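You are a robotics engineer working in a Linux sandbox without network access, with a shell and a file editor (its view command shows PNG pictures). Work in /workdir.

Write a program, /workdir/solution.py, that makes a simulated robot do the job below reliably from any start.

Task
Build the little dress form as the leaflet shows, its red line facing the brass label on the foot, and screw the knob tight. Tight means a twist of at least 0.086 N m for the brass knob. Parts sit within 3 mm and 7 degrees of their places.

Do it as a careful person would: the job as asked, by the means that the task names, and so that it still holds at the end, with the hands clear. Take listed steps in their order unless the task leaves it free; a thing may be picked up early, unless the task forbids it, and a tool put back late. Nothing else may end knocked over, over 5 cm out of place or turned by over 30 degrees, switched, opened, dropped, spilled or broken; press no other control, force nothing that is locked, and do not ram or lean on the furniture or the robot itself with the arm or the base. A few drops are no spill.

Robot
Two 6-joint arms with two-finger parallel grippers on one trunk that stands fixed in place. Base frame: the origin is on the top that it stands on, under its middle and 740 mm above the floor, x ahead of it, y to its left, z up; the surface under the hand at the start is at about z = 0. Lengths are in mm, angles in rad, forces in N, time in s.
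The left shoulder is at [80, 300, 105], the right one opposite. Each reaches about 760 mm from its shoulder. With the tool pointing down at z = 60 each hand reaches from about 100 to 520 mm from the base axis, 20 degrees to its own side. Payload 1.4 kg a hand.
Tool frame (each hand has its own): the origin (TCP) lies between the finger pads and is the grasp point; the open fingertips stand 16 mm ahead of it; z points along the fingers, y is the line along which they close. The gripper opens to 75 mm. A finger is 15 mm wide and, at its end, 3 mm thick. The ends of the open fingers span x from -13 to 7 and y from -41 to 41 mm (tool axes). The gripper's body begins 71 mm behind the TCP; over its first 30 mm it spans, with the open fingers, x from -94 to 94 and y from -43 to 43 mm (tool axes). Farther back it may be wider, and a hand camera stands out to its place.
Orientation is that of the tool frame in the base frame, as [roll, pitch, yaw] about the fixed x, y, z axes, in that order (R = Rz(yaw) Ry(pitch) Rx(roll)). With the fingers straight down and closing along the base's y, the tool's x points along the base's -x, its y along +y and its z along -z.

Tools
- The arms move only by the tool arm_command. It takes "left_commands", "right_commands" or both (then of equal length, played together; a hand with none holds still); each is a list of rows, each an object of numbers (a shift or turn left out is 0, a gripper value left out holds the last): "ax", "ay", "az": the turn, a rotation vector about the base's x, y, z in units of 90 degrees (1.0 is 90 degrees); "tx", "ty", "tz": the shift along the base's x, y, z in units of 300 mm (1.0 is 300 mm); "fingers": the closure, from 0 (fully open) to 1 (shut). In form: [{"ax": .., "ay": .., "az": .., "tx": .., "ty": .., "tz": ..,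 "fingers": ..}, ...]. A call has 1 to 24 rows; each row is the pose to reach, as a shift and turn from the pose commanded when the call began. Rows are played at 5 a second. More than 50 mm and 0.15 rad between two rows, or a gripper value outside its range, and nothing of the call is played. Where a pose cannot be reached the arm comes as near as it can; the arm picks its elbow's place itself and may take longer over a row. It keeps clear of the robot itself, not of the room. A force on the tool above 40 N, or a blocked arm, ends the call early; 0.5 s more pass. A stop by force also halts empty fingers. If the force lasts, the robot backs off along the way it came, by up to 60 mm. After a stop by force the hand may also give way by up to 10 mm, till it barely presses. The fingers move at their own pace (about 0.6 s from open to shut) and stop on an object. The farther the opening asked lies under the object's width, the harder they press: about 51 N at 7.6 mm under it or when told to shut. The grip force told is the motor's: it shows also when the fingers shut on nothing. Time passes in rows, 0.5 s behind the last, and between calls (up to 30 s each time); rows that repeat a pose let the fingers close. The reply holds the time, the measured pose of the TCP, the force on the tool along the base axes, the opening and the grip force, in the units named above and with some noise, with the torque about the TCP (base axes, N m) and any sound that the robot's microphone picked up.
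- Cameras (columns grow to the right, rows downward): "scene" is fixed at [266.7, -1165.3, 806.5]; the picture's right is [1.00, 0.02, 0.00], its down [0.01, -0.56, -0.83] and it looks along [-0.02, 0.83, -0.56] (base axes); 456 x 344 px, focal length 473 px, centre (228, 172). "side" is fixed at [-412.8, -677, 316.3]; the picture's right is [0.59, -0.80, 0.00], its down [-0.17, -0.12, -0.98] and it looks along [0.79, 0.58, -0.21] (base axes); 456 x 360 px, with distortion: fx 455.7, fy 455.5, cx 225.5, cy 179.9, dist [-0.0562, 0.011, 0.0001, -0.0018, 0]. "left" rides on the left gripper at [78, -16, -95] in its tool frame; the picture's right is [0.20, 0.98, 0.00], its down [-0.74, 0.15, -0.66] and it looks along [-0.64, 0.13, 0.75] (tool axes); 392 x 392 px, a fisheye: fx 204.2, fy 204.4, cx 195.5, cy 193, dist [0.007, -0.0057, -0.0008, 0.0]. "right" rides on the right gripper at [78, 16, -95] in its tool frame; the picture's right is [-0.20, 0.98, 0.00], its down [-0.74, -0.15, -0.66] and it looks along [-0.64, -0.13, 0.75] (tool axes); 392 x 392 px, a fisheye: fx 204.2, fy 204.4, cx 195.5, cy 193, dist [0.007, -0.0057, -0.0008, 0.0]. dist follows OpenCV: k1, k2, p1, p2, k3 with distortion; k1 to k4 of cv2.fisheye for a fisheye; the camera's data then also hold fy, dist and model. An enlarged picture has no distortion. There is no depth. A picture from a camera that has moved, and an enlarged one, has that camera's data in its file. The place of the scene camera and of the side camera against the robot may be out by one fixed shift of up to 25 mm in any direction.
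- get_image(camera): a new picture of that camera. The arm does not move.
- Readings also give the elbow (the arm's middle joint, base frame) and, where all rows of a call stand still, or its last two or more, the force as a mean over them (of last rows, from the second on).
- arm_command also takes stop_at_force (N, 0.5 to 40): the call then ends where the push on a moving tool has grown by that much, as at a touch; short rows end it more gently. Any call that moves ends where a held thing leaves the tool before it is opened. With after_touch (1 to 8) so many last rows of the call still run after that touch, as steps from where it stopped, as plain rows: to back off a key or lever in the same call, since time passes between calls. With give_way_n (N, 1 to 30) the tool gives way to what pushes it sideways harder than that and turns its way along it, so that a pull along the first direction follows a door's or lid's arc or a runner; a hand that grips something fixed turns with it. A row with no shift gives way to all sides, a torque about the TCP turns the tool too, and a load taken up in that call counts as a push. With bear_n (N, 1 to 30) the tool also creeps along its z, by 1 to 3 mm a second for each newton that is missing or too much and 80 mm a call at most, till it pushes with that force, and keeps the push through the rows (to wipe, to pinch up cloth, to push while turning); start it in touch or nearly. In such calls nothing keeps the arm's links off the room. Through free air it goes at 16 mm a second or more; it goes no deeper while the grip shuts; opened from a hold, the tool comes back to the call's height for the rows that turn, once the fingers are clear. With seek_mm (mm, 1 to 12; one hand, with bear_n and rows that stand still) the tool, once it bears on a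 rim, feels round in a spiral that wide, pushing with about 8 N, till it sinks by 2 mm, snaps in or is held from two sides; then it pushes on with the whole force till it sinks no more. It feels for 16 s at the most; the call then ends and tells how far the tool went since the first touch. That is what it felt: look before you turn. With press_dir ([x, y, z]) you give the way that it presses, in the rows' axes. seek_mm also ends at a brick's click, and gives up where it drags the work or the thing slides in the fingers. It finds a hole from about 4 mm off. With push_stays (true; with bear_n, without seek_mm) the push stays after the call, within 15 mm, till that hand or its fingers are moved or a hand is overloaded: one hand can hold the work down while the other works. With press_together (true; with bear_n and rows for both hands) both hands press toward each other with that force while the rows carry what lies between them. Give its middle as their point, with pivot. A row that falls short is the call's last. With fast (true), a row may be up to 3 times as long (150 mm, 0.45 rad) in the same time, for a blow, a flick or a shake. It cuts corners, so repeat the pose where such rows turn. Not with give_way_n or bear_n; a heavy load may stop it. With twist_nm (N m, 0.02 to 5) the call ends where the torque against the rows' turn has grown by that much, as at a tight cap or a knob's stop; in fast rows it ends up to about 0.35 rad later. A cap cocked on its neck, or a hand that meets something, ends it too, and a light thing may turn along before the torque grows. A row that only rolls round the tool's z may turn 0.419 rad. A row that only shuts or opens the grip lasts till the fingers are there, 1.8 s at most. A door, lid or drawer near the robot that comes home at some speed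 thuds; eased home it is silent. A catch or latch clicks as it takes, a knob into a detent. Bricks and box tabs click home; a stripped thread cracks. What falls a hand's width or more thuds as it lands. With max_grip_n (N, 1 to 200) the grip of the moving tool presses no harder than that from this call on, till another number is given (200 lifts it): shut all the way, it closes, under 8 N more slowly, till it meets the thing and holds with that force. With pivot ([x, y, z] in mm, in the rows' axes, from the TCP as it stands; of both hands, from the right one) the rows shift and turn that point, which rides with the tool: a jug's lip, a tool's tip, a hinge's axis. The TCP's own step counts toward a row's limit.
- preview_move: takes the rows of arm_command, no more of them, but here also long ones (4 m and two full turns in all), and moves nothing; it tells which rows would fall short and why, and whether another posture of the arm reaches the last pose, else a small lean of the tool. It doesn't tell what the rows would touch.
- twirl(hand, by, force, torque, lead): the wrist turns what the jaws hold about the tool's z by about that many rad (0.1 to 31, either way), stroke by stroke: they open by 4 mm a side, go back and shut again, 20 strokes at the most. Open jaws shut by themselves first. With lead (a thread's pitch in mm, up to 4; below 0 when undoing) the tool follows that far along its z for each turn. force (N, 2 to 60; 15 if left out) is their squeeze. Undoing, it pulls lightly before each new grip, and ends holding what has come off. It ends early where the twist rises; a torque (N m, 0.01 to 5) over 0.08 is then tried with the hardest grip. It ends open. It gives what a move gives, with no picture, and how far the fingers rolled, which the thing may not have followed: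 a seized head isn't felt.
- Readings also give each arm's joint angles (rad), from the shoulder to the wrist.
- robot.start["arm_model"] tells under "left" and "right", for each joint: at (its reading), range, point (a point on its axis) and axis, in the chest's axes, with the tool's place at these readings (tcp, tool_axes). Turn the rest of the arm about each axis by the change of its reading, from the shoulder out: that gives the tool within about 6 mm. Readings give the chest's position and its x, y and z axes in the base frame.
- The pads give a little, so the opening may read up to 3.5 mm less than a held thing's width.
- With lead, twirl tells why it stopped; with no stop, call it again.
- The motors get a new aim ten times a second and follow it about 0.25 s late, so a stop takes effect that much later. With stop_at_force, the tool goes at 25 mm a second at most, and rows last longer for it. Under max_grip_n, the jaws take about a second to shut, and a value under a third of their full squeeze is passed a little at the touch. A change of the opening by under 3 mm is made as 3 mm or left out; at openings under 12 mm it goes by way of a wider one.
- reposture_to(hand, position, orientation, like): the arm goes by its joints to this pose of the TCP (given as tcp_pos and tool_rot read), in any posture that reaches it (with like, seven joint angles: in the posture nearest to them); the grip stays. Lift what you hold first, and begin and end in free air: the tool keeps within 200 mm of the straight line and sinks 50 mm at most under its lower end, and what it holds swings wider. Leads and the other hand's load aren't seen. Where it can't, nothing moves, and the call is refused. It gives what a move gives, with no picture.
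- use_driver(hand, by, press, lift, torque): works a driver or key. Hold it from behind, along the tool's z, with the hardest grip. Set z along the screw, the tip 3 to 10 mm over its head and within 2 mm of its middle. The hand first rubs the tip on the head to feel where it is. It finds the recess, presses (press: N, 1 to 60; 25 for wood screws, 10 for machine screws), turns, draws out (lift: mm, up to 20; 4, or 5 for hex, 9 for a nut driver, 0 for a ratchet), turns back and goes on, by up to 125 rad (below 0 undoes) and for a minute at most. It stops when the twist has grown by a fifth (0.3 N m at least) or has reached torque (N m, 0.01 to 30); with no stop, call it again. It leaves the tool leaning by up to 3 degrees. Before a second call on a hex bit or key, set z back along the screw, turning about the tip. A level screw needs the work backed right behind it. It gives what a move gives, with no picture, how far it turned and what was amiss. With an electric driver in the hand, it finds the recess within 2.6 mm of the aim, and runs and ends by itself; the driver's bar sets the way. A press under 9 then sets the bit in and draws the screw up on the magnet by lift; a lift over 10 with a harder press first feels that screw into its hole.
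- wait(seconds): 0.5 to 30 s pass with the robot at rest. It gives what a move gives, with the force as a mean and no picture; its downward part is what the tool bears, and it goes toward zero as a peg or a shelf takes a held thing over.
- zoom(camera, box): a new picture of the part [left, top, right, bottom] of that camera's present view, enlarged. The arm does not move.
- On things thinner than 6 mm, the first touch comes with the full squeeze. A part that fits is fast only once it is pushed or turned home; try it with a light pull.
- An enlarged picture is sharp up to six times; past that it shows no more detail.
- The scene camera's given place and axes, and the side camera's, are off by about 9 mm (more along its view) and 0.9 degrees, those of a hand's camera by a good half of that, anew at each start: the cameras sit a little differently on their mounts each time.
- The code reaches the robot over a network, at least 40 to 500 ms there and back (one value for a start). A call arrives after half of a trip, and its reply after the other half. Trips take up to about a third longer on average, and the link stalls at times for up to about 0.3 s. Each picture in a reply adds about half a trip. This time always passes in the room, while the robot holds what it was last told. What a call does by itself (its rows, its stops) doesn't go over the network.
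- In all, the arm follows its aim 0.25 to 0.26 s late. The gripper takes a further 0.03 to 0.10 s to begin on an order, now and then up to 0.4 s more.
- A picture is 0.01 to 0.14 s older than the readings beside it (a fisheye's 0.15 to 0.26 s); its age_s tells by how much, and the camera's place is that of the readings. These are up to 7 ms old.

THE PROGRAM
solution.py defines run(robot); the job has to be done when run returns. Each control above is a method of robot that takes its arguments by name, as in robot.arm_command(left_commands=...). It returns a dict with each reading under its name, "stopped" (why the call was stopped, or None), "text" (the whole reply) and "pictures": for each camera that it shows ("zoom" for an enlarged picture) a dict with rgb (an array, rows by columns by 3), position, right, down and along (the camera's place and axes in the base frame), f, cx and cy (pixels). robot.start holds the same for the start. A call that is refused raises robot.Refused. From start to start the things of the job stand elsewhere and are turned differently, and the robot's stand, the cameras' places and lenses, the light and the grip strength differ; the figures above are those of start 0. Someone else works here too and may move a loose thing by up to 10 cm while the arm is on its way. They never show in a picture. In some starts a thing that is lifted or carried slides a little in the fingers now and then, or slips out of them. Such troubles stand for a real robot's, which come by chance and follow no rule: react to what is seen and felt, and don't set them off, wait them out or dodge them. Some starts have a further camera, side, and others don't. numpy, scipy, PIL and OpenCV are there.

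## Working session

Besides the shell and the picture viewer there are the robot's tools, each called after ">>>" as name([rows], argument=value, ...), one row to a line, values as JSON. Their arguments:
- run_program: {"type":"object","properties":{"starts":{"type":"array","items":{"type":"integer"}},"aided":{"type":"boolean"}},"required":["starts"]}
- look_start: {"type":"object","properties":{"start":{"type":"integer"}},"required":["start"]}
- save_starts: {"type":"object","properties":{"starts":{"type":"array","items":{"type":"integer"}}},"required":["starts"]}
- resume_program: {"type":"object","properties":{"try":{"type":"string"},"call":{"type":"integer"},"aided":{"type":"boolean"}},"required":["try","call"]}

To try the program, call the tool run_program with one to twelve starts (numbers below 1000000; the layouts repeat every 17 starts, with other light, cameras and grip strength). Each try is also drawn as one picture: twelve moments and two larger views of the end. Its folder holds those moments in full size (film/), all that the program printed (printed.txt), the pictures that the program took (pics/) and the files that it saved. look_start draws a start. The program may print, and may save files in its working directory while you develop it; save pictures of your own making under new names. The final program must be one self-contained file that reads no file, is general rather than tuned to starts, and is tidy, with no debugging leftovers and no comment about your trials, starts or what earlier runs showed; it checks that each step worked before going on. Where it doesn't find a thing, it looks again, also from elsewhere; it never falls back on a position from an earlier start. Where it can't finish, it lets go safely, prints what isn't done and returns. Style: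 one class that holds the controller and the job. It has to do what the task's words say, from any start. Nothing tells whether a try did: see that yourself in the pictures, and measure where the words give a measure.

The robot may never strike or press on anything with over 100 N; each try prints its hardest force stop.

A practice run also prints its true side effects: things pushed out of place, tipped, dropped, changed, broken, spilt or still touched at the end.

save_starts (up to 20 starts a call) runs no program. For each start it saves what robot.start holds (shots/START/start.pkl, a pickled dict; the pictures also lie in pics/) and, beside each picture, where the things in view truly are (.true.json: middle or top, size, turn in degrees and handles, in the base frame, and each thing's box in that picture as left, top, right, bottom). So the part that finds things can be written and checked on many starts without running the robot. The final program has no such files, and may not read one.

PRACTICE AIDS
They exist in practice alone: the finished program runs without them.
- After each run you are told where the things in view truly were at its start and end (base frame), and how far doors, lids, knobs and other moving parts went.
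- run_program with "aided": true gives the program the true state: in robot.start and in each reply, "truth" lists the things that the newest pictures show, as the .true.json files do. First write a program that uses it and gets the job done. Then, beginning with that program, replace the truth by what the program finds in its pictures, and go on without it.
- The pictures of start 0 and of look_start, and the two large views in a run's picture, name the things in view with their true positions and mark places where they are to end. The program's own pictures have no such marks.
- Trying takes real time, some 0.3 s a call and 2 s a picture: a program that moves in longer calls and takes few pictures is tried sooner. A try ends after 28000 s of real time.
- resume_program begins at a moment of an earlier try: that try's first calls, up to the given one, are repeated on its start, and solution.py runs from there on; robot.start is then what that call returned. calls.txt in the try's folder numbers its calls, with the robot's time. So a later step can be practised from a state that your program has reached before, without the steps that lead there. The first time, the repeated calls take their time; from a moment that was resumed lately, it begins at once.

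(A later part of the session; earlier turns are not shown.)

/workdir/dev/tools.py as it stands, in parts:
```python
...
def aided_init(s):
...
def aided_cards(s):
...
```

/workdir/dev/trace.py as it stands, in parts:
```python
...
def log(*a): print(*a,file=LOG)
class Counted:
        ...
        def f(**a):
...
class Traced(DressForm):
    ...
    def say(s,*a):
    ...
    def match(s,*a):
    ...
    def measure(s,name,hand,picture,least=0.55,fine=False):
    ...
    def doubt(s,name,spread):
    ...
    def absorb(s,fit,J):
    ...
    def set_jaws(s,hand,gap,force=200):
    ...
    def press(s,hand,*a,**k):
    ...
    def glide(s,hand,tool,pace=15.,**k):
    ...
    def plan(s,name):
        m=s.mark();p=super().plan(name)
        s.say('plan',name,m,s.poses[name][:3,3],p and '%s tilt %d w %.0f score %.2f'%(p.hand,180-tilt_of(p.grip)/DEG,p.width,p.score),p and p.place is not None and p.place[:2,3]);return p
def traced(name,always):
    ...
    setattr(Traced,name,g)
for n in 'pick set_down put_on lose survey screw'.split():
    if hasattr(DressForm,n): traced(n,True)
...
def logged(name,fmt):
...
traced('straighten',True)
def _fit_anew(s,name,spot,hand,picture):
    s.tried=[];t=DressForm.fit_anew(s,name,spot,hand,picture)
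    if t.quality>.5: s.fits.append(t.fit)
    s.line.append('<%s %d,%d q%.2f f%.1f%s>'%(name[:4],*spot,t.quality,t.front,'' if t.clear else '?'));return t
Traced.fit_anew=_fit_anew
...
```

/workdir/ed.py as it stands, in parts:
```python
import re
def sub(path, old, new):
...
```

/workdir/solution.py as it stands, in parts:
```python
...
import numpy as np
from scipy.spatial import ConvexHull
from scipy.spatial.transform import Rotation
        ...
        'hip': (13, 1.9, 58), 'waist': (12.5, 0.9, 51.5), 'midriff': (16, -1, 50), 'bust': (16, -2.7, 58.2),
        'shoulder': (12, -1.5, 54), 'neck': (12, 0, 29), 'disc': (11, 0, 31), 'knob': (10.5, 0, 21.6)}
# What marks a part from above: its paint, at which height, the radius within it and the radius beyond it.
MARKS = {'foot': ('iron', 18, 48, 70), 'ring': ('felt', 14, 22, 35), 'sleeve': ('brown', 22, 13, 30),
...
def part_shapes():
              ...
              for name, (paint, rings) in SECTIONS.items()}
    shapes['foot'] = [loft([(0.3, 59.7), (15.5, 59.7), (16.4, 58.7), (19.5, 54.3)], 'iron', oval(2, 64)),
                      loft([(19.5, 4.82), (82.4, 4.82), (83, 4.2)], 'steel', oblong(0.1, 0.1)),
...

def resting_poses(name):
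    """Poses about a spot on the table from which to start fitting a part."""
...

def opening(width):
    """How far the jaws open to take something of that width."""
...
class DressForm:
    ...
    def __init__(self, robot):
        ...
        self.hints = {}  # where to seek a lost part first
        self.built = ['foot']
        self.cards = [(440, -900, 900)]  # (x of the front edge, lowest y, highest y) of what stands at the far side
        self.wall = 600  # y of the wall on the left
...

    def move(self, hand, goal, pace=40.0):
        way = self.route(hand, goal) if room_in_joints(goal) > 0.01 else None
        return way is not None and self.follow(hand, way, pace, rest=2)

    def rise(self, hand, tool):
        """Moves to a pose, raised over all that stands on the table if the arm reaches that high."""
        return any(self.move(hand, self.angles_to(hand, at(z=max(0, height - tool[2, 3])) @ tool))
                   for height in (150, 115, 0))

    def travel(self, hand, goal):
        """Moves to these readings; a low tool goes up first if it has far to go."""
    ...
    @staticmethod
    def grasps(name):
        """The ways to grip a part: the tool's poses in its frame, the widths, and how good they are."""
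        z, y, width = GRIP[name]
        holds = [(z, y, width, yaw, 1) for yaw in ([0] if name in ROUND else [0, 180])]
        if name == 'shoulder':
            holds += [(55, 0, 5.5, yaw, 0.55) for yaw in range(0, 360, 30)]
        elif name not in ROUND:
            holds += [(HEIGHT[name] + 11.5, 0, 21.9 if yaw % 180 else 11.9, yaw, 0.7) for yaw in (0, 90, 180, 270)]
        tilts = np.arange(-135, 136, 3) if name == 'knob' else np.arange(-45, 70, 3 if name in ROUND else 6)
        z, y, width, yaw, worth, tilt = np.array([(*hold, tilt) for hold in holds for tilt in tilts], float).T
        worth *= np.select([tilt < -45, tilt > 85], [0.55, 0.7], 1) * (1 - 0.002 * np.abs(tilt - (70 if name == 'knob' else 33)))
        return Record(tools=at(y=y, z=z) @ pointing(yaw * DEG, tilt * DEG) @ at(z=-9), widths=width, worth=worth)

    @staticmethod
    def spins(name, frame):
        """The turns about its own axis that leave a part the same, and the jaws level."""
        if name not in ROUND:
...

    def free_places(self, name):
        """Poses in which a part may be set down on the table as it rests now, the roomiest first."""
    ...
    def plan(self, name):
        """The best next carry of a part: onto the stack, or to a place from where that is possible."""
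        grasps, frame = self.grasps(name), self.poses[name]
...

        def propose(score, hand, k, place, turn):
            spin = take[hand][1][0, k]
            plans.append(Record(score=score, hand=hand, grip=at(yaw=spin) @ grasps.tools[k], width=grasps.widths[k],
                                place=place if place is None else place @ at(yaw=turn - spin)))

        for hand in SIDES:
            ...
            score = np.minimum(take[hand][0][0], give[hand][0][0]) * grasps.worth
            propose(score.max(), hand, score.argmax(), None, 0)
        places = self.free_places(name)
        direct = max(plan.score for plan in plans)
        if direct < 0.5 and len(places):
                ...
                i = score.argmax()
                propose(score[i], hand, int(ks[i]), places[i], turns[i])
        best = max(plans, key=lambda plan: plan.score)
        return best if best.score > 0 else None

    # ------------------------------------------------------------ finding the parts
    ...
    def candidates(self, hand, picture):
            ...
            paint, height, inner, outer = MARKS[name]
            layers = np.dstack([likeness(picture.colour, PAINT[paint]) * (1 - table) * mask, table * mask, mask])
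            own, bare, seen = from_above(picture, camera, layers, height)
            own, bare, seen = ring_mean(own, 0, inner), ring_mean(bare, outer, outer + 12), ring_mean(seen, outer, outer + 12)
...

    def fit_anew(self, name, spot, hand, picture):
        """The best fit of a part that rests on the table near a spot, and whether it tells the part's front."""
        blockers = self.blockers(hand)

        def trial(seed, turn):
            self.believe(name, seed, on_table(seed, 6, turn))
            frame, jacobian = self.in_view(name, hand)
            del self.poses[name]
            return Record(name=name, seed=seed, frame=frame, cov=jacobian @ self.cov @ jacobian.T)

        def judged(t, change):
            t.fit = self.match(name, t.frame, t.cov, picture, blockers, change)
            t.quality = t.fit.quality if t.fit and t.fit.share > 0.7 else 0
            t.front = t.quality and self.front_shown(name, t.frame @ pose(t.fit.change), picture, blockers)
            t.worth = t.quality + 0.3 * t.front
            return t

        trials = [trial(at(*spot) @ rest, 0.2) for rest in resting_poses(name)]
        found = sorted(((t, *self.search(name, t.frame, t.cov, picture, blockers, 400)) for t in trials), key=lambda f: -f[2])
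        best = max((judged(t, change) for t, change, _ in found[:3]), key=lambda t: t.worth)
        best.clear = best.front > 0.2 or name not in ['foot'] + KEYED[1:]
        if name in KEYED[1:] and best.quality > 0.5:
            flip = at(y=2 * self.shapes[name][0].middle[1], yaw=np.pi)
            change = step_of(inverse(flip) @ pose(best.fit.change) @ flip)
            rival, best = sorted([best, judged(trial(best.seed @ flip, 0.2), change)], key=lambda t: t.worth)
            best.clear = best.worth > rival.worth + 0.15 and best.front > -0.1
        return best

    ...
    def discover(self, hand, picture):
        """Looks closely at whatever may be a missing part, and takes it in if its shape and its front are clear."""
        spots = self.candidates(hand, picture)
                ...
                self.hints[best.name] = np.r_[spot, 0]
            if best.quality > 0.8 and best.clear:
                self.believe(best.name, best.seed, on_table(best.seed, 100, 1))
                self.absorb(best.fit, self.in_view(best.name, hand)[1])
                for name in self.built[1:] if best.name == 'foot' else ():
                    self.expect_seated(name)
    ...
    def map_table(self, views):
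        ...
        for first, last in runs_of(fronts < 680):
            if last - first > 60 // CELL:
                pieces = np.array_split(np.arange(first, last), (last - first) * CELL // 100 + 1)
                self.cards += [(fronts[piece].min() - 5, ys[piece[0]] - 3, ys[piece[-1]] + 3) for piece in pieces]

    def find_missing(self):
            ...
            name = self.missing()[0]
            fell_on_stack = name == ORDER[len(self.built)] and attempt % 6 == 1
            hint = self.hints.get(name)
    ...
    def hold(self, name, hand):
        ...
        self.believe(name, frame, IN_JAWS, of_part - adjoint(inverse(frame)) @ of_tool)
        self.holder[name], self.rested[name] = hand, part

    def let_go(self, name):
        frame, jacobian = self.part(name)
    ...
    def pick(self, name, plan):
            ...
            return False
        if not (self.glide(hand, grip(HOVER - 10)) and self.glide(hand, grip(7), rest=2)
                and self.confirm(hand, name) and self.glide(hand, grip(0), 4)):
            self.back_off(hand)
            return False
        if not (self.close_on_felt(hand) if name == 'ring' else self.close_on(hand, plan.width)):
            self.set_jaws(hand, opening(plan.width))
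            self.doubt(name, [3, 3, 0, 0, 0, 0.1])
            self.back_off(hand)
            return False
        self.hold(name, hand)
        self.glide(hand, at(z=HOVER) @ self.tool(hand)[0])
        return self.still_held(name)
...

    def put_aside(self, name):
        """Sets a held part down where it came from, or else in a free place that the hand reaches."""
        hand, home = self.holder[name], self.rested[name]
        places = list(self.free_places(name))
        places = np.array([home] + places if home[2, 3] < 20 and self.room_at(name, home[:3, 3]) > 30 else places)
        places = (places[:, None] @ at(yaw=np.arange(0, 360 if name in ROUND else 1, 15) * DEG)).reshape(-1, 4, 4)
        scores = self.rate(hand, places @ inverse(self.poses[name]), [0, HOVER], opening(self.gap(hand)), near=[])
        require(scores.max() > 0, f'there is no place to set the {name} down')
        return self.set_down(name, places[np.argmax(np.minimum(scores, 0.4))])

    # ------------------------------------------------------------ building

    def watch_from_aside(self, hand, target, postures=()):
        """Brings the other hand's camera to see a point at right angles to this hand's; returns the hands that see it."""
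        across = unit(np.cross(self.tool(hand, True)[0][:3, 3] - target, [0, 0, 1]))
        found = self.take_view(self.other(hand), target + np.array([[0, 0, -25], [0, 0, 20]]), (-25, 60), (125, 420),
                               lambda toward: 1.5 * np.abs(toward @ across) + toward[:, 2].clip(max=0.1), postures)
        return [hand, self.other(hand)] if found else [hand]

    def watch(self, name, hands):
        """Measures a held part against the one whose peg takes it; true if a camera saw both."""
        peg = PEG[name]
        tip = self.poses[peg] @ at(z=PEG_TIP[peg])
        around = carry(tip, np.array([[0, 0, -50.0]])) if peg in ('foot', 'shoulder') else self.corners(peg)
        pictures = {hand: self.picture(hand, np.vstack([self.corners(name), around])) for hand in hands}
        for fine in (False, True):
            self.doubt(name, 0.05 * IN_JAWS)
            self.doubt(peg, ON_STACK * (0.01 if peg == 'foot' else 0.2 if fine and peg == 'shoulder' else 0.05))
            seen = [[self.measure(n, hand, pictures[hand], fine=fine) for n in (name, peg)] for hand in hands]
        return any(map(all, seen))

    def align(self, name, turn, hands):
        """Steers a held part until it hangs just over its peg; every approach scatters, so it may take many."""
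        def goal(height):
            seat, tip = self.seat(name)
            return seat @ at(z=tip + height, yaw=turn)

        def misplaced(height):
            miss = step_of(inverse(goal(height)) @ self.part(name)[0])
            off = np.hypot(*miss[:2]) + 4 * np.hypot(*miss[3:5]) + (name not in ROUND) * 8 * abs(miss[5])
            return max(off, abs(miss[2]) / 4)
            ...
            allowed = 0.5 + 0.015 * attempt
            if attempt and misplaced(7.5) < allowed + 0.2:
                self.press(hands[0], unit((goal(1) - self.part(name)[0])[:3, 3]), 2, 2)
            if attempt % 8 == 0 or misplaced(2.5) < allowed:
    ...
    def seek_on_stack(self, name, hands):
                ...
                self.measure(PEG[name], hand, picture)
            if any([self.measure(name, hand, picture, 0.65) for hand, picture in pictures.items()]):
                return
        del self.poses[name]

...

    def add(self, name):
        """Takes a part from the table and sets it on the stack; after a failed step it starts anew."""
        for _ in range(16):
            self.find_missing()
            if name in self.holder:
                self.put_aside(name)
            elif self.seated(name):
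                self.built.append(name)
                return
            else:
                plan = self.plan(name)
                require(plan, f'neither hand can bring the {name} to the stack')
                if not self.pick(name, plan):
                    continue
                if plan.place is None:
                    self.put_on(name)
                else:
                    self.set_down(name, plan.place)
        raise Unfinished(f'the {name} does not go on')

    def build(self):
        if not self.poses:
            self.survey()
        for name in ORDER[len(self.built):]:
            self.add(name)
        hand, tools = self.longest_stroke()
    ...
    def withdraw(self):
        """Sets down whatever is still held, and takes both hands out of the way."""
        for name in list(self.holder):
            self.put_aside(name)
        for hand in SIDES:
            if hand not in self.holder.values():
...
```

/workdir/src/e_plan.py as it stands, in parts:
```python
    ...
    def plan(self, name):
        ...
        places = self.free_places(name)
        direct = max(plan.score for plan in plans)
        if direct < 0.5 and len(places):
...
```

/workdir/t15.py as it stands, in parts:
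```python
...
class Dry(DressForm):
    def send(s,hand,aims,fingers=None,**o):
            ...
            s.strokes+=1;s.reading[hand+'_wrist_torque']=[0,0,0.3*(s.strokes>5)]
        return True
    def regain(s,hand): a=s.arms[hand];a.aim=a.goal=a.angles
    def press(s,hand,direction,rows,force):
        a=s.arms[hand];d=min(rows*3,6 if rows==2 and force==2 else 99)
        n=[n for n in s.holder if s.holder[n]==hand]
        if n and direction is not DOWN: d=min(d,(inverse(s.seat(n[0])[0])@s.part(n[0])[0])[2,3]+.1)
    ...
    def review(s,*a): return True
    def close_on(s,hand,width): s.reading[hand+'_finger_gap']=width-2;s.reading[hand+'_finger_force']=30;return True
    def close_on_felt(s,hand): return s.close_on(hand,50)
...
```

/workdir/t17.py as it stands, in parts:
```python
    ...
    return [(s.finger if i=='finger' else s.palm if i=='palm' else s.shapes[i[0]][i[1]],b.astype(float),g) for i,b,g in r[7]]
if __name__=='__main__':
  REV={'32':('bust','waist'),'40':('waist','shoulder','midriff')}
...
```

```bash
cd /workdir; cp -r src src_ctx7; grep -h TRUE runs/03[0-9]_start*/log.txt | cut -c1-150 | head -40
cat > /tmp/p1.py <<'EOF'
from ed import *
# ---- attitudes
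sub(A,"""# What marks a part from above""","""# By how many degrees a part may have tipped over in a fall; the ring and the sleeve are alike at both ends.
TIPS = {'foot': [], 'ring': [90], 'sleeve': [90], 'shoulder': [110], 'neck': [95, 180], 'disc': [90, 180], 'knob': [90],
        **{name: [90, 157, 180] for name in ORDER[3:9]}}
# What marks a part from above""")
sub(A,"from scipy.spatial import ConvexHull","from scipy.ndimage import median_filter\nfrom scipy.spatial import ConvexHull")
t=open(C).read()
a=t.index('def resting_poses');b=t.index('def opening')
t=t[:a]+'''def resting_poses(name, solids, tip):
    """A part's poses over the origin of the table when it is tipped by so many degrees, turned every way."""
    frame = at(roll=tip * DEG) @ at(z=-0.45 * HEIGHT[name])
    lowest = min(carry(frame, solid.points)[:, 2].min() for solid in solids)
    yaws = np.arange(0, 1 if name in ROUND and tip % 180 == 0 else 360, 30) * DEG
    return at(z=-lowest * (tip > 0) + 0.45 * HEIGHT[name] * (tip == 0), yaw=yaws) @ frame


'''.replace("at(z=-lowest * (tip > 0) + 0.45 * HEIGHT[name] * (tip == 0), yaw=yaws)","at(z=-lowest, yaw=yaws)")+t[b:]
open(C,'w').write(t)
sub(A,"'knob': (10.5, 0, 21.6)}","'knob': (10.5, 0, 21.6)}")
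sub(C,"loft([(0.3, 59.7), (15.5, 59.7)","loft([(0, 59.7), (15.5, 59.7)") if False else None
sub(D,"""        self.built = ['foot']
""","""        self.upset = set()  # the parts that may have fallen over
        self.unread = set()  # the sections whose front is not certain yet
        self.built = ['foot']
""")
method(F,'fit_anew','''
    def fit_anew(self, name, spot, hand, picture):
        """The best fit of a part that rests on the table near a spot; after a fall it may lie or lean anyhow."""
        blockers, upset = self.blockers(hand), name in self.upset

        def trial(seed, leaning):
            slack = leaning * np.array([3, 3, 3, 0.15, 0.15, 0.15])
            self.believe(name, seed, on_table(seed, 6, 0.2) + slack)
            frame, jacobian = self.in_view(name, hand)
            del self.poses[name]
            return Record(name=name, seed=seed, slack=slack, frame=frame, cov=jacobian @ self.cov @ jacobian.T)

        def judged(t, change):
            t.fit = self.match(name, t.frame, t.cov, picture, blockers, change)
            t.quality = t.fit.quality - 0.04 * t.slack.any() if t.fit and t.fit.share > 0.7 else 0
            if name == 'foot' and t.quality and not self.label_shown(t.frame @ pose(t.fit.change), picture, blockers):
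                t.quality *= 0.8
            return t

        results = []
        for tip in [0] + TIPS[name] * (upset or name == 'knob'):
            trials = [trial(at(*spot) @ rest, upset) for rest in resting_poses(name, self.shapes[name], tip)]
            found = [(t, *self.search(name, t.frame, t.cov, picture, blockers, 400)) for t in trials]
            for t, change, _ in sorted(found, key=lambda f: -f[2])[:4]:
                results += [judged(trial(t.seed, leaning), change) for leaning in {False, upset}]
        return max(results, key=lambda t: t.quality)
''')
method(F,'front_shown','''
    def colours_on(self, solid, faces, across, frame, picture, blockers, squareness):
        """The colours along strips through those of a solid's faces that the camera sees squarely enough."""
        points = carry(frame, solid.centres[faces, None] + np.outer(across, [1, 0, 0]))
        middles = points[:, len(across) // 2]
        facing = -(solid.normals[faces] @ frame[:3, :3].T * unit(middles)).sum(1)
        seen = (facing > squareness) & shows(picture, project(picture, middles))
        for i in (0, len(across) // 2, -1):
            seen &= self.unblocked(points[:, i], blockers)
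        return sample(picture.colour, project(picture, points))[seen]

    def label_shown(self, frame, picture, blockers):
        """Whether the brass label lies where this pose of the foot has it."""
        colours = self.colours_on(self.shapes['foot'][2], [-1], np.arange(-20, 21, 5), frame, picture, blockers, 0.2)
        return likeness(colours, PAINT['label']).sum() > 5.4

    def front_shown(self, name, hand, picture):
        """1 if the red line is on the side where a section's pose has it, -1 if it is not, and 0 if that is unclear."""
        solid, frame, blockers = self.shapes[name][0], self.in_view(name, hand)[0], self.blockers(hand, name)
        line = np.flatnonzero((solid.paints == PAINT['red']) & (np.roll(solid.paints, 1) == PAINT['cream']))
        votes = []
        for side, faces in ((1, line), (-1, line - 20)):
            strips = self.colours_on(solid, faces, np.arange(-7, 8), frame, picture, blockers, 0.55)
            cream = (likeness(strips, PAINT['cream'], 16) > 0.5).sum(1)
            contrast = np.sort(strips[..., 2])[:, 10] - strips[:, 3:12, 2].min(1)
            votes += [side] * ((contrast > 0.3) & (cream > 5)).sum() + [-side] * ((contrast < 0.2) & (cream > 12)).sum()
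        return np.sign(sum(votes)) * (len(votes) > 1 and len(set(votes)) == 1)

    def examine(self, name):
        """Looks squarely at one of a section's long sides, to tell its front from its back by the red line."""
        frame = self.poses[name]
        points = (frame @ at(x=[-25, 25], z=10))[:, :3, 3]
        hands = sorted(SIDES, key=lambda hand: -SIDES[hand] * frame[1, 3])

        def squarely(toward):
            free = np.min([self.room_at(name, points.mean(0) + way * toward) for way in (45, 70, 100, 140)], 0) > 8
            return 2 * np.abs(toward @ frame[:3, 1]).clip(max=0.9) + free + toward @ whim

        for attempt, hand in enumerate(hands * 5):
            whim = 0.06 * attempt * self.random.normal(size=3)
            self.park(self.other(hand))
            if not self.take_view(hand, points, (15, 85), (150, 330), squarely):
                continue
            self.doubt(name, on_table(frame, 1, 0.03))
            picture = self.picture(hand, self.corners(name))
            seen = self.measure(name, hand, picture)
            if seen is False:
                return self.lose(name)
            front = seen and self.front_shown(name, hand, picture)
            if front == -1:
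                flip = at(y=2 * self.shapes[name][0].middle[1], yaw=np.pi)
                self.believe(name, self.poses[name] @ flip, on_table(frame, 1.5, 0.03), adjoint(flip) @ self.part(name)[1])
                self.measure(name, hand, picture)
            if front:
                return self.unread.discard(name)
        raise Unfinished(f'the red line of the {name} cannot be made out')
''')
sub(F,"takes it in if its shape and its front are clear","takes it in if its shape is clear")
sub(F,"""            if best.quality > 0.8 and best.clear:
                self.believe(best.name, best.seed, on_table(best.seed, 100, 1))
                self.absorb(best.fit, self.in_view(best.name, hand)[1])
""","""            if best.quality > 0.8:
                self.believe(best.name, best.seed, on_table(best.seed, 100, 1) + best.slack)
                self.absorb(best.fit, self.in_view(best.name, hand)[1])
                self.unread |= {best.name} & set(KEYED[1:])
""")
sub(F,"""            layers = np.dstack([likeness(picture.colour, PAINT[paint]) * (1 - table) * mask, table * mask, mask])
""","""            paints = [paint, 'cream'] if name in self.upset and name in SECTIONS else [paint]
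            painted = np.max([likeness(picture.colour, PAINT[paint]) for paint in paints], 0)
            layers = np.dstack([painted * (1 - table) * mask, table * mask, mask])
""")
sub(F,"""            if last - first > 60 // CELL:
""","""            if last - first > 60 // CELL:
                fronts[first:last] = median_filter(fronts[first:last], 200 // CELL)  # a part may stand before a card
""")
sub(F,"""            fell_on_stack = name""","""            if attempt > 11:
                self.upset.add(name)
            fell_on_stack = name""")
sub(F,"""            if attempt > 11:
                self.upset.add(name)
""","""            if attempt > 11 and len(self.built) > 1:
                self.upset.add(name)
""")
# ---- planning
method(E,'grasps','''
    def grasps(name):
        """The ways to grip a part: the tool's poses in its frame, the widths, and how good they are."""
        z, y, width = GRIP[name]
        tilts = np.arange(-177, 181, 3 if name in ROUND else 6)
        heights = np.interp(np.abs(tilts), [70, 110], [z, z if name == 'knob' else HEIGHT[name] - z])
        holds = [(z, y, width, yaw, tilt, 1) for yaw in ([0] if name in ROUND else [0, 180]) for z, tilt in zip(heights, tilts)]
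        if name == 'shoulder':
            holds += [(55, 0, 5.5, yaw, tilt, 0.55) for yaw in range(0, 360, 30) for tilt in range(-45, 112, 6)]
        elif name not in ROUND:
            holds += [(HEIGHT[name] + 11.5, 0, 21.9 if yaw % 180 else 11.9, yaw, tilt, 0.7)
                      for yaw in range(0, 360, 90) for tilt in range(-45, 88, 6)]
        z, y, width, yaw, tilt, worth = np.array(holds, float).T
        worth *= np.select([tilt < -45, tilt > 85], [0.55, 0.7], 1) * (1 - 0.002 * np.abs(tilt - (70 if name == 'knob' else 33)))
        return Record(tools=at(y=y, z=z) @ pointing(yaw * DEG, tilt * DEG) @ at(z=-9), widths=width, worth=worth)
''')
method(E,'free_places','''
    def free_places(self, name, lying=False):
        """Poses in which a part may be set down on the table, the roomiest first."""
        spots = np.stack(np.meshgrid(np.arange(210, 451, 30), np.arange(-450, 451, 30), 15), -1).reshape(-1, 3)
        room = np.minimum(self.room_at(name, spots), 90 - np.hypot(spots[:, 0] - 330, spots[:, 1] / 3) / 10)
        chosen = []
        for i in np.argsort(-room):
            if room[i] > 58 and len(chosen) < 8 and all(np.linalg.norm(spots[i] - spot) > 85 for spot in chosen):
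                chosen.append(spots[i])
        rests = resting_poses(name, self.shapes[name], TIPS[name][0] * lying)
        return np.array([at(*spot[:2]) @ rest for spot in chosen for rest in rests]).reshape(-1, 4, 4)
''')
sub(E,'''        """The best next carry of a part: onto the stack, or to a place from where that is possible."""''',
'''        """The best next carry of a part: to the stack, to a place from where that is possible, or to the other hand."""''')
sub(E,"""        def propose(score, hand, k, place, turn):
            spin = take[hand][1][0, k]
            plans.append(Record(score=score, hand=hand, grip=at(yaw=spin) @ grasps.tools[k], width=grasps.widths[k],
                                place=place if place is None else place @ at(yaw=turn - spin)))
""","""        def propose(way, score, hand, k, place=np.eye(4)):
            spin = at(yaw=take[hand][1][0, k])
            plans.append(Record(way=way, score=score, hand=hand, grip=spin @ grasps.tools[k], width=grasps.widths[k],
                                place=place @ inverse(spin)))
""")
sub(E,"""            propose(score.max(), hand, score.argmax(), None, 0)
        places = self.free_places(name)
""","""            propose('stack', score.max(), hand, score.argmax())
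        places = self.free_places(name, name == 'knob' and tilt_of(frame) > 0.5)
""")
sub(E,"""                propose(score[i], hand, int(ks[i]), places[i], turns[i])
        best = max(plans, key=lambda plan: plan.score)
        return best if best.score > 0 else None
""","""                propose('table', score[i], hand, int(ks[i]), places[i] @ at(yaw=turns[i]))
        for hand in SIDES if tilt_of(frame) > 0.5 and name != 'knob' else ():
            score = 0.2 * take[hand][0][0] * np.where(grasps.widths > 25, 1, 0.5)
            propose('hand', score.max(), hand, score.argmax())
        best = max(plans, key=lambda plan: plan.score)
        return best if best.score > 0 else None

    def meeting(self, name):
        \"\"\"How the free hand can take a held part in the air, best so that it can then set it down upright.\"\"\"
        giver, grasps = self.holder[name], self.grasps(name)
        taker = self.other(giver)
        limits = np.array([(230, 420), (-200, 200), (150, 340), (-2.2, 0.6), (0.2, 2.2), (-np.pi, np.pi)])
        x, y, z, yaw, tilt, roll = self.random.uniform(*limits.T, (6000, 6)).T
        offers = at(x, y, z) @ pointing(yaw * SIDES[giver], tilt) @ at(yaw=roll)
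        offers = offers[np.hypot(*(offers[:, :2, 3] - self.poses['foot'][:2, 3]).T) > 130]
        offers = offers[self.rate(giver, offers[:, None] @ at(z=[0, -35]), [0, -25], OPEN_GAP).min(1) > 0.6][:400]
        upright = np.where(tilt_of(grasps.tools) > 145 * DEG, 1, 0.1)
        ks = self.random.choice(len(upright), (len(offers), 100), p=upright / upright.sum())
        grips = at(yaw=self.random.choice(self.spins(name, np.eye(4)), ks.shape)) @ grasps.tools[ks]
        tools = (offers @ self.poses[name])[:, None, None] @ grips[:, :, None] @ at(z=[0, -20, -40])
        scores = self.rate(taker, tools[:, :, ::2], [0], OPEN_GAP).min(2).clip(max=0.7) * upright[ks]

        def hand_balls(hand, frames, gap):
            middles, radii = self.balls(hand, self.angles_to(hand, frames), gap, loaded=False)
            return middles, radii + 10 * (radii > 11)

        found = []
        for i, j in np.argwhere(scores > 0)[np.argsort(-scores[scores > 0])][:1500]:
            width, held = grasps.widths[ks[i, j]], self.gap(giver)
            room = min(ball_gaps(*hand_balls(taker, tools[i, j], a), *hand_balls(giver, offers[i], b)).min()
                       for a, b in ((opening(width), held), (width, held), (width, opening(held))))
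            if room > 3:
                found.append(Record(score=scores[i, j] * min(room, 9) * (600 - offers[i, 2, 3]), grip=grips[i, j],
                                    width=width, offer=self.angles_to(giver, offers[i])))
        return max(found, key=lambda plan: plan.score, default=None)
""")
method(E,'move','''
    def move(self, hand, goal, pace=40.0):
        way = self.route(hand, goal) if room_in_joints(goal) > 0.01 else None
        if way is None or not self.follow(hand, way, pace, rest=2):
            return False
        arrived = np.linalg.norm((tool_at(hand, self.arms[hand].angles) - tool_at(hand, goal))[:3, 3]) < 25
        if not arrived:
            self.regain(hand)
        return arrived
''')
# ---- handling
sub(G,"""        self.holder[name], self.rested[name] = hand, part
""","""        self.holder[name], self.rested[name] = hand, part
        self.upset.add(name)
""")
method(G,'close_on','''
    def close_on(self, hand, name, width):
        """Grips a part; if it is not felt between the jaws, they open again."""
        if name == 'ring':
            felt = self.close_on_felt(hand)
        else:
            self.set_jaws(hand, 0, 30)
            felt = -9 < self.gap(hand) - width < 3
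        if felt:
            self.hold(name, hand)
        else:
            self.set_jaws(hand, opening(width))
            self.doubt(name, IN_JAWS if name in self.holder else on_table(self.poses[name], 3, 0.1))
        return felt
''')
sub(G,"""        if not (self.glide(hand, grip(HOVER - 10)) and self.glide(hand, grip(7), rest=2)
                and self.confirm(hand, name) and self.glide(hand, grip(0), 4)):
            self.back_off(hand)
            return False
        if not (self.close_on_felt(hand) if name == 'ring' else self.close_on(hand, plan.width)):
            self.set_jaws(hand, opening(plan.width))
            self.doubt(name, [3, 3, 0, 0, 0, 0.1])
            self.back_off(hand)
            return False
        self.hold(name, hand)
""","""        if not (self.glide(hand, grip(HOVER - 10)) and self.glide(hand, grip(7), rest=2) and self.confirm(hand, name)
                and self.glide(hand, grip(0), 4) and self.close_on(hand, name, plan.width)):
            self.back_off(hand)
            return False
""")
method(G,'put_aside','''
    def put_aside(self, name):
        """Sets a held part down where it came from, or in a free place; failing that, the other hand takes it."""
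        hand, home = self.holder[name], self.rested[name]
        self.park(self.other(hand))
        places = [home[None]] if home[2, 3] < 20 and self.room_at(name, home[:3, 3]) > 30 else []
        places = np.concatenate(places + [self.free_places(name, lying) for lying in {False, name == 'knob'}])
        places = (places[:, None] @ at(yaw=np.arange(0, 360 if name in ROUND else 1, 15) * DEG)).reshape(-1, 4, 4)
        scores = self.rate(hand, places @ inverse(self.poses[name]), [0, HOVER], opening(self.gap(hand)), near=[])
        if scores.any():
            self.set_down(name, places[np.argmax(np.minimum(scores, 0.4))])
        else:
            self.hand_over(name)

    def hand_over(self, name):
        """Passes a held part to the other hand, which is the way to turn up one that has fallen on its head."""
        giver, plan = self.holder[name], self.meeting(name)
        taker = self.other(giver)
        require(plan, f'the hands cannot turn the {name} over')

        def grip(back):
            return self.part(name)[0] @ plan.grip @ at(z=-back)

        def in_sight():
            return self.still_held(name) and self.look_at(taker, [name], self.corners(name, 10))[0]

        self.park(taker)
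        self.set_jaws(taker, opening(plan.width))
        if not (self.travel(giver, plan.offer) and self.still_held(name) and self.travel(taker, self.angles_to(taker, grip(40)))):
            return
        taken = (in_sight() and self.glide(taker, grip(28), 6) and in_sight() and self.glide(taker, grip(12), 6, rest=2)
                 and in_sight() and self.glide(taker, grip(0), 4) and self.close_on(taker, name, plan.width))
        free = giver if taken else taker
        if taken:
            self.set_jaws(giver, opening(self.gap(giver)))
        self.glide(free, self.tool(free)[0] @ at(z=-35), 8, learn=0)
        self.park(free)
        if name in self.holder:
            self.still_held(name)
''')
sub(G,"""            if attempt and misplaced(7.5) < allowed + 0.2:
                self.press(""","""            pressed = attempt and misplaced(7.5) < allowed + 0.2
            if pressed:
                self.press(""")
sub(G,"""                    return True
            if not self.settle(""","""                    return True
            if pressed:
                self.lift(hands[0], 9)
                self.regain(hands[0])
            if not self.settle(""")
sub(G,"""            if any([self.measure(name, hand, picture, 0.65) for hand, picture in pictures.items()]):
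                return
""","""            seen = [self.measure(name, hand, picture, 0.65 + 0.1 * spread) for hand, picture in pictures.items()]
            if any(seen) and (inverse(self.seat(name)[0]) @ self.poses[name])[2, 3] > -3:
                return
""")
method(H,'add','''
    def add(self, name):
        """Takes a part from the table and sets it on the stack; after a failed step it starts anew."""
        for _ in range(24):
            self.find_missing()
            if name in self.holder:
                self.put_aside(name)
            elif self.seated(name):
                self.built.append(name)
                return
            elif name in self.unread:
                self.examine(name)
            else:
                plan = self.plan(name)
                require(plan, f'neither hand can bring the {name} to the stack')
                if not self.pick(name, plan):
                    continue
                if plan.way == 'stack':
                    self.put_on(name)
                elif plan.way == 'table':
                    self.set_down(name, plan.place)
                else:
                    self.hand_over(name)
        raise Unfinished(f'the {name} does not go on')
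''')
sub(H,"""        for name in list(self.holder):
            self.put_aside(name)
""","""        for name in list(self.holder) * 4:
            if name in self.holder:
                self.put_aside(name)
""")
T='dev/trace.py'
sub(T,"p and p.place is not None and p.place[:2,3])","p and p.way,p and p.way=='table' and p.place[:2,3])")
sub(T,"'pick set_down put_on lose survey screw'","'pick set_down put_on lose survey screw hand_over put_aside examine'")
sub(T,"""'<%s %d,%d q%.2f f%.1f%s>'%(name[:4],*spot,t.quality,t.front,'' if t.clear else '?')""","""'<%s %d,%d q%.2f t%d%s>'%(name[:4],*spot,t.quality,tilt_of(t.seed)/DEG,'L'*t.slack.any())""")
open(T,'a').write('''
def _front(s,name,hand,picture):
    r=DressForm.front_shown(s,name,hand,picture)
    solid,frame,bl=s.shapes[name][0],s.in_view(name,hand)[0],s.blockers(hand,name)
    line=np.flatnonzero((solid.paints==PAINT['red'])&(np.roll(solid.paints,1)==PAINT['cream']));o=[]
    for faces in(line,line-20):
        st=s.colours_on(solid,faces,np.arange(-7,8),frame,picture,bl,.55);o+=[np.sort(st[...,2])[:,10]-st[:,3:12,2].min(1),(likeness(st,PAINT['cream'],16)>.5).sum(1)]
    e=inverse(frame)[:3,3];s.say('front',name,r,'sq %.2f d %d'%(unit(e)[1],np.linalg.norm(e)),*o);return r
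Traced.front_shown=_front
logged('meeting',lambda s,r,a,k:[r and 'score %.0f w %.0f tilt %d at %s'%(r.score,r.width,180-tilt_of(r.grip)/DEG,tool_at(s.holder[a[0]],r.offer)[:3,3])])
''')
EOF
PYTHONPATH=. python /tmp/p1.py && ./mk && python -m pyflakes solution.py 2>/dev/null; cat t15.py sim.py | head -70
```

```text
  1335  TRUE foot 42.0 [349.0, -125.0, 42.0] [-3.0, -6.0, -8.0, -10.0, -13.0, -15.0, -17.0] knob 140.0 [350.0, -125.0, 295.0]
  1354  TRUE foot 42.0 [349.0, -125.0, 42.0] [0.0, 1.0, -2.0, -1.0, -2.0, -2.0, 0.0] knob 139.0 [349.0, -124.0, 295.0]
  1368 TRUE foot 42.0 [349.0, -125.0, 42.0] [0.0, 1.0, -2.0, -1.0, -2.0, -2.0, 0.0] knob 139.0 [349.0, -124.0, 295.0]
   188  TRUE ring held [409.32  93.06  95.6 ] ([147.0, 116.0, 9.0], -135.0, 'tilt', 0)
  1253  TRUE neck  [268.66  41.15 254.24] ([114.0, 71.0, 13.0], 22.0, 'tilt', 94)
    92  TRUE ring held [138.42 128.57 109.06] ([282.0, -63.0, 9.0], -42.0, 'tilt', 0)
   501  TRUE waist held [135.37 126.74 174.37] ([291.0, 266.0, 18.0], -77.0, 'tilt', 0)
  1211  TRUE knob held [367.    91.04 227.48] ([196.0, 129.0, 11.0], 46.0, 'tilt', 90)
   391  TRUE hip held [239.74  -0.91  44.86] ([234.0, -9.0, 19.0], 90.0, 'tilt', 0)
   526  TRUE waist  [464.78 280.54  -0.01] ([497.0, 365.0, 18.0], -81.0, 'tilt', 0)
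   668  TRUE midriff held [239.47 -90.73  41.83] ([239.0, -98.0, 18.0], 90.0, 'tilt', 0)
   369  TRUE seat held [213.8  203.87 123.75] ([222.0, 195.0, 142.0], -150.0, 'tilt', 1)
   383 TRUE bust  [376.16 219.45  -0.01] ([379.0, 211.0, 20.0], -117.0, 'tilt', 0)
   406 TRUE disc  [297.95 345.52  -0.01] ([305.0, 336.0, 5.0], -30.0, 'tilt', 0)
   440 TRUE knob  [314.73  32.58  10.78] ([308.0, 18.0, 11.0], 32.0, 'tilt', 90)
   457 TRUE knob  [312.99  32.33  10.8 ] ([308.0, 18.0, 11.0], 32.0, 'tilt', 90)
   556 TRUE knob  [314.42  32.85  10.78] ([308.0, 18.0, 11.0], 32.0, 'tilt', 90)
   631 TRUE bust  [376.   219.71  -0.07] ([379.0, 211.0, 20.0], -117.0, 'tilt', 0)
   631 TRUE waist  [391.78 101.92  -0.03] ([398.0, 93.0, 18.0], -102.0, 'tilt', 0)
   681 TRUE waist  [392.41 101.71   0.02] ([398.0, 93.0, 18.0], -102.0, 'tilt', 0)
   681 TRUE knob  [314.93  32.66  10.78] ([308.0, 18.0, 11.0], 32.0, 'tilt', 90)
   686 TRUE bust  [376.01 219.76  -0.02] ([379.0, 211.0, 20.0], -117.0, 'tilt', 0)
   686 TRUE midriff  [ 157.6  -166.76   -0.04] ([161.0, -173.0, 18.0], -85.0, 'tilt', 0)
   728 TRUE knob  [309.33  43.4   10.79] ([308.0, 18.0, 11.0], 32.0, 'tilt', 90)
   782 TRUE bust  [376.39 219.27  -0.06] ([379.0, 211.0, 20.0], -117.0, 'tilt', 0)
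   782 TRUE waist  [391.88 101.57  -0.02] ([398.0, 93.0, 18.0], -102.0, 'tilt', 0)
   782 TRUE knob  [314.37  32.13  10.81] ([308.0, 18.0, 11.0], 32.0, 'tilt', 90)
   782 TRUE disc  [298.16 345.57  -0.02] ([305.0, 336.0, 5.0], -30.0, 'tilt', 0)
    84  TRUE ring  [145.83 116.89  -0.  ] ([172.0, 56.0, 9.0], -157.0, 'tilt', 0)
   242  TRUE ring  [407.67  89.81  20.09] ([486.0, 99.0, 25.0], 96.0, 'tilt', 90)
   986  TRUE disc  [364.69 205.59  -0.01] ([307.0, 249.0, 5.0], 170.0, 'tilt', 0)
   198  TRUE foot  [272.36  36.78   0.07] ([174.0, 75.0, 42.0], -133.0, 'tilt', 0)
   430  TRUE plate held [183.87  77.22 110.88] ([227.0, -57.0, 11.0], -139.0, 'tilt', 0)
  1244  TRUE disc held [182.84  76.08 316.87] ([523.0, 366.0, 5.0], -153.0, 'tilt', 0)
    82  TRUE ring  [402.38 -33.07  -0.  ] ([482.0, -6.0, 9.0], -5.0, 'tilt', 0)
   510  TRUE waist  [341.5  211.13   0.01] ([399.0, 234.0, 18.0], 168.0, 'tilt', 0)
  1136  TRUE midriff held [391.72 107.84 203.33] ([519.0, 42.0, 18.0], -158.0, 'tilt', 180)
  1641  TRUE midriff  [399.1  106.01 140.95] ([519.0, 42.0, 18.0], -158.0, 'tilt', 180)
  1981  TRUE midriff  [390.08 101.37 136.23] ([519.0, 42.0, 18.0], -158.0, 'tilt', 180)
  1746  TRUE knob  [318.6  -86.72  10.77] ([329.0, -89.0, 11.0], -165.0, 'tilt', 90)
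import sys
exec(open('sim.py').read())
class Dry(DressForm):
    def send(s,hand,aims,fingers=None,**o):
        arm=s.arms[hand];arm.aim=aims[-1];arm.angles=aims[-1]-np.where(arm.heading>0,arm.lag[1],arm.lag[0]);s.calls+=1
        if 'twist_nm' in o:
            s.strokes+=1;s.reading[hand+'_wrist_torque']=[0,0,0.3*(s.strokes>5)]
        return True
    def regain(s,hand): a=s.arms[hand];a.aim=a.goal=a.angles
    def press(s,hand,direction,rows,force):
        a=s.arms[hand];d=min(rows*3,6 if rows==2 and force==2 else 99)
        n=[n for n in s.holder if s.holder[n]==hand]
        if n and direction is not DOWN: d=min(d,(inverse(s.seat(n[0])[0])@s.part(n[0])[0])[2,3]+.1)
        if rows==2 and force==2: d=5
        if direction is DOWN: d=7.9
        q=s.angles_to(hand,at(*d*direction)@s.tool(hand)[0]);a.angles=a.goal=a.aim=q;return d
    def picture(s,hand,points=None): s.pics+=1
    def measure(s,*a,**k): return True
    def review(s,*a): return True
    def close_on(s,hand,width): s.reading[hand+'_finger_gap']=width-2;s.reading[hand+'_finger_force']=30;return True
    def close_on_felt(s,hand): return s.close_on(hand,50)
    def set_jaws(s,hand,gap,force=200): s.reading[hand+'_finger_gap']=max(gap,20 if force<100 else 0);return True
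    def plan(s,name):
        p=super().plan(name);s.log.append('%s%s:%.2f'%(name[:3],'' if p is None else p.hand[0]+('>' if p.place is not None else ''),p.score if p else 0));return p
    def move(s,hand,goal,pace=40.):
        r=super().move(hand,goal,pace)
        if not r and room_in_joints(goal)>.01: s.log.append('noroute-'+sys._getframe(1).f_code.co_name)
        return r
    def watch_from_aside(s,*a):
        r=super().watch_from_aside(*a)
        if len(r)<2: s.log.append('NOWATCH')
        else:
            u,v=[s.tool(h,True)[0][:3,3]-a[1] for h in r];s.log.append('(%d %d %d)'%(np.linalg.norm(v),np.arcsin(unit(v)[2])/DEG,np.arccos(unit(u[:2])@unit(v[:2]))/DEG))
        return r
    def twists(s,hand): super().twists(hand);s.tw+=1;return np.full(7,0.2 if s.tw==1 else 0)
for k in map(int,sys.argv[1:]):
    st=pickle.load(open(f'shots/{k}/start.pkl','rb'));st['truth']=truth(k)
    s=Dry(Record(start=st));aided_init(s);aided_cards(s);s.wall=680;s.calls=s.pics=s.strokes=s.tw=0;s.log=[];t=time.time()
    for f in (s.build,s.withdraw):
        try: f()
        except Unfinished as e: s.log.append('NOT DONE '+str(e))
    print(k,s.calls,s.pics,'%ds'%(time.time()-t),' '.join(s.log),flush=True)
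import pickle,json,glob,sys,time
exec(''.join(open(f).read() for f in sorted(glob.glob('src/[a-z]_*.py'))));exec(open('dev/tools.py').read())
def truth(k):
    T={}
    for f in glob.glob(f'shots/{k}/pics/*.true.json'):
        for t in json.load(open(f))['things']: T[t['name']]=t
    return list(T.values())
def fake(k):
    st=pickle.load(open(f'shots/{k}/start.pkl','rb'));st['truth']=truth(k)
    s=DressForm(Record(start=st));aided_init(s);aided_cards(s)
    return s
```

```bash
cd /workdir; grep -h ' plan ' runs/03[68]_start*/log.txt | grep -o 'score [0-9.]*' | awk '{print $2}' | sort -n | head -24 | tr '\n' ' '
cat > /tmp/p2.py <<'EOF'
from ed import *
sub(C,"lowest = min(carry(frame, solid.points)[:, 2].min() for solid in solids)","lowest = carry(frame, np.vstack([np.zeros(3)] + [solid.points for solid in solids]))[:, 2].min()")
sub(E,"""        for hand in SIDES if tilt_of(frame) > 0.5 and name != 'knob' else ():
            score = 0.2 * take[hand][0][0] * np.where(grasps.widths > 25, 1, 0.5)
            propose('hand', score.max(), hand, score.argmax())
""","")
sub(E,"""            propose('stack', score.max(), hand, score.argmax())
""","""            propose('stack', score.max(), hand, score.argmax())
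            score = 0.1 * take[hand][0][0] * np.where(grasps.widths == GRIP[name][2], 1, 0.5)
            propose('hand', score.max(), hand, score.argmax())
""")
sub(E,"direct = max(plan.score for plan in plans)","direct = max(plan.score for plan in plans if plan.way == 'stack')")
sub('t15.py',"def close_on(s,hand,width): s.reading[hand+'_finger_gap']=width-2;s.reading[hand+'_finger_force']=30;return True","def close_on(s,hand,name,width): s.reading[hand+'_finger_gap']=width-2;s.reading[hand+'_finger_force']=30;s.hold(name,hand);return True")
sub('t15.py',"('>' if p.place is not None else '')","{'stack':'','table':'>','hand':'H'}[p.way]")
sub('t15.py',"for k in map(int,sys.argv[1:]):","for k in map(int,sys.argv[1:]) if __name__=='__main__' else ():")
EOF
PYTHONPATH=. python /tmp/p2.py
cat > t18.py <<'EOF'
import sys
src=open('t15.py').read().replace("if __name__=='__main__'","if 0");exec(src)
rng=np.random.default_rng(int(sys.argv[1]))
class D2(Dry):
    def meeting(s,name):
        t=time.time();p=super().meeting(name);s.log.append('meet[%s %.0fs]'%(p and '%.0f w%.0f t%d z%d'%(p.score,p.width,180-tilt_of(p.grip)/DEG,tool_at(s.holder[name],p.offer)[2,3]),time.time()-t));return p
    def set_down(s,name,place): s.log.append('down');return super().set_down(name,place)
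    def put_on(s,name): s.log.append('ON');s.holder.pop(name);s.poses[name]=s.seat(name)[0]
for name,tip in [('midriff',180),('seat',180),('hip',157),('bust',90),('waist',90),('plate',180),('shoulder',110),('neck',95),('neck',180),('disc',180),('disc',90),('sleeve',90),('ring',90)]:
    k=rng.integers(17)
    st=pickle.load(open(f'shots/{k}/start.pkl','rb'));st['truth']=truth(k)
    s=D2(Record(start=st));aided_init(s);aided_cards(s);s.wall=680;s.calls=s.pics=s.strokes=s.tw=0;s.log=[];t=time.time()
    for h,a in s.arms.items(): a.angles=a.goal=a.aim=PARKED
    for n in ORDER[1:ORDER.index(name)]: s.poses[n]=s.seat(n)[0];s.built.append(n)
    while 1:
        p=rng.uniform([150,-350,15],[500,350,15])
        if s.room_at(name,p)>45 and p[0]<min(c[0] for c in s.cards)-60: break
    R=resting_poses(name,s.shapes[name],tip);s.poses[name]=at(*p[:2],yaw=rng.uniform(0,7))@R[0]
    try: s.add(name)
    except Unfinished as e: s.log.append('NOT DONE '+str(e))
    print(k,name,tip,p[:2].round(),s.calls,'%ds'%(time.time()-t),' '.join(x for x in s.log if x[0]!='('),flush=True)
EOF
python t18.py 1 | cut -c1-260
```

```text
0.16 0.23 0.26 0.26 0.36 0.41 0.41 0.43 0.43 0.44 0.44 0.44 0.45 0.46 0.47 0.48 0.50 0.50 0.52 0.52 0.52 0.52 0.52 0.53 8 midriff 180 [259. -54.] 25 6s midlH:0.10 meet[2800 w12 t33 z161 5s] down midl:0.91 ON
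8 seat 180 [ 342. -331.] 26 8s searH:0.10 meet[2832 w12 t27 z151 7s] down sear:0.92 ON
13 hip 157 [197. -68.] 26 8s hiplH:0.10 meet[2801 w22 t27 z159 7s] down hipl:0.63 ON
5 bust 90 [ 413. -154.] 6 8s busrH:0.05 meet[None 8s] NOT DONE the hands cannot turn the bust over
12 waist 90 [206. 329.] 6 0s wail:0.63 ON
16 plate 180 [ 471. -322.] 25 7s plarH:0.10 meet[2800 w12 t21 z158 7s] down plal:0.92 ON
6 shoulder 110 [329. 177.] 6 8s sholH:0.05 meet[None 8s] NOT DONE the hands cannot turn the shoulder over
1 neck 95 [389. 201.] 6 0s necl:0.83 ON
6 neck 180 [457. -20.] 25 8s necrH:0.10 meet[2397 w29 t3 z161 7s] down necl:0.54 ON
3 disc 180 [376. 154.] 25 7s disrH:0.10 meet[2747 w31 t15 z164 7s] down disl:0.59 ON
7 disc 90 [374. 214.] 6 0s disl:0.89 ON
3 sleeve 90 [319. 276.] 6 0s slel:0.76 ON
15 ring 90 [ 419. -202.] 6 0s rinr:0.17 ON
```

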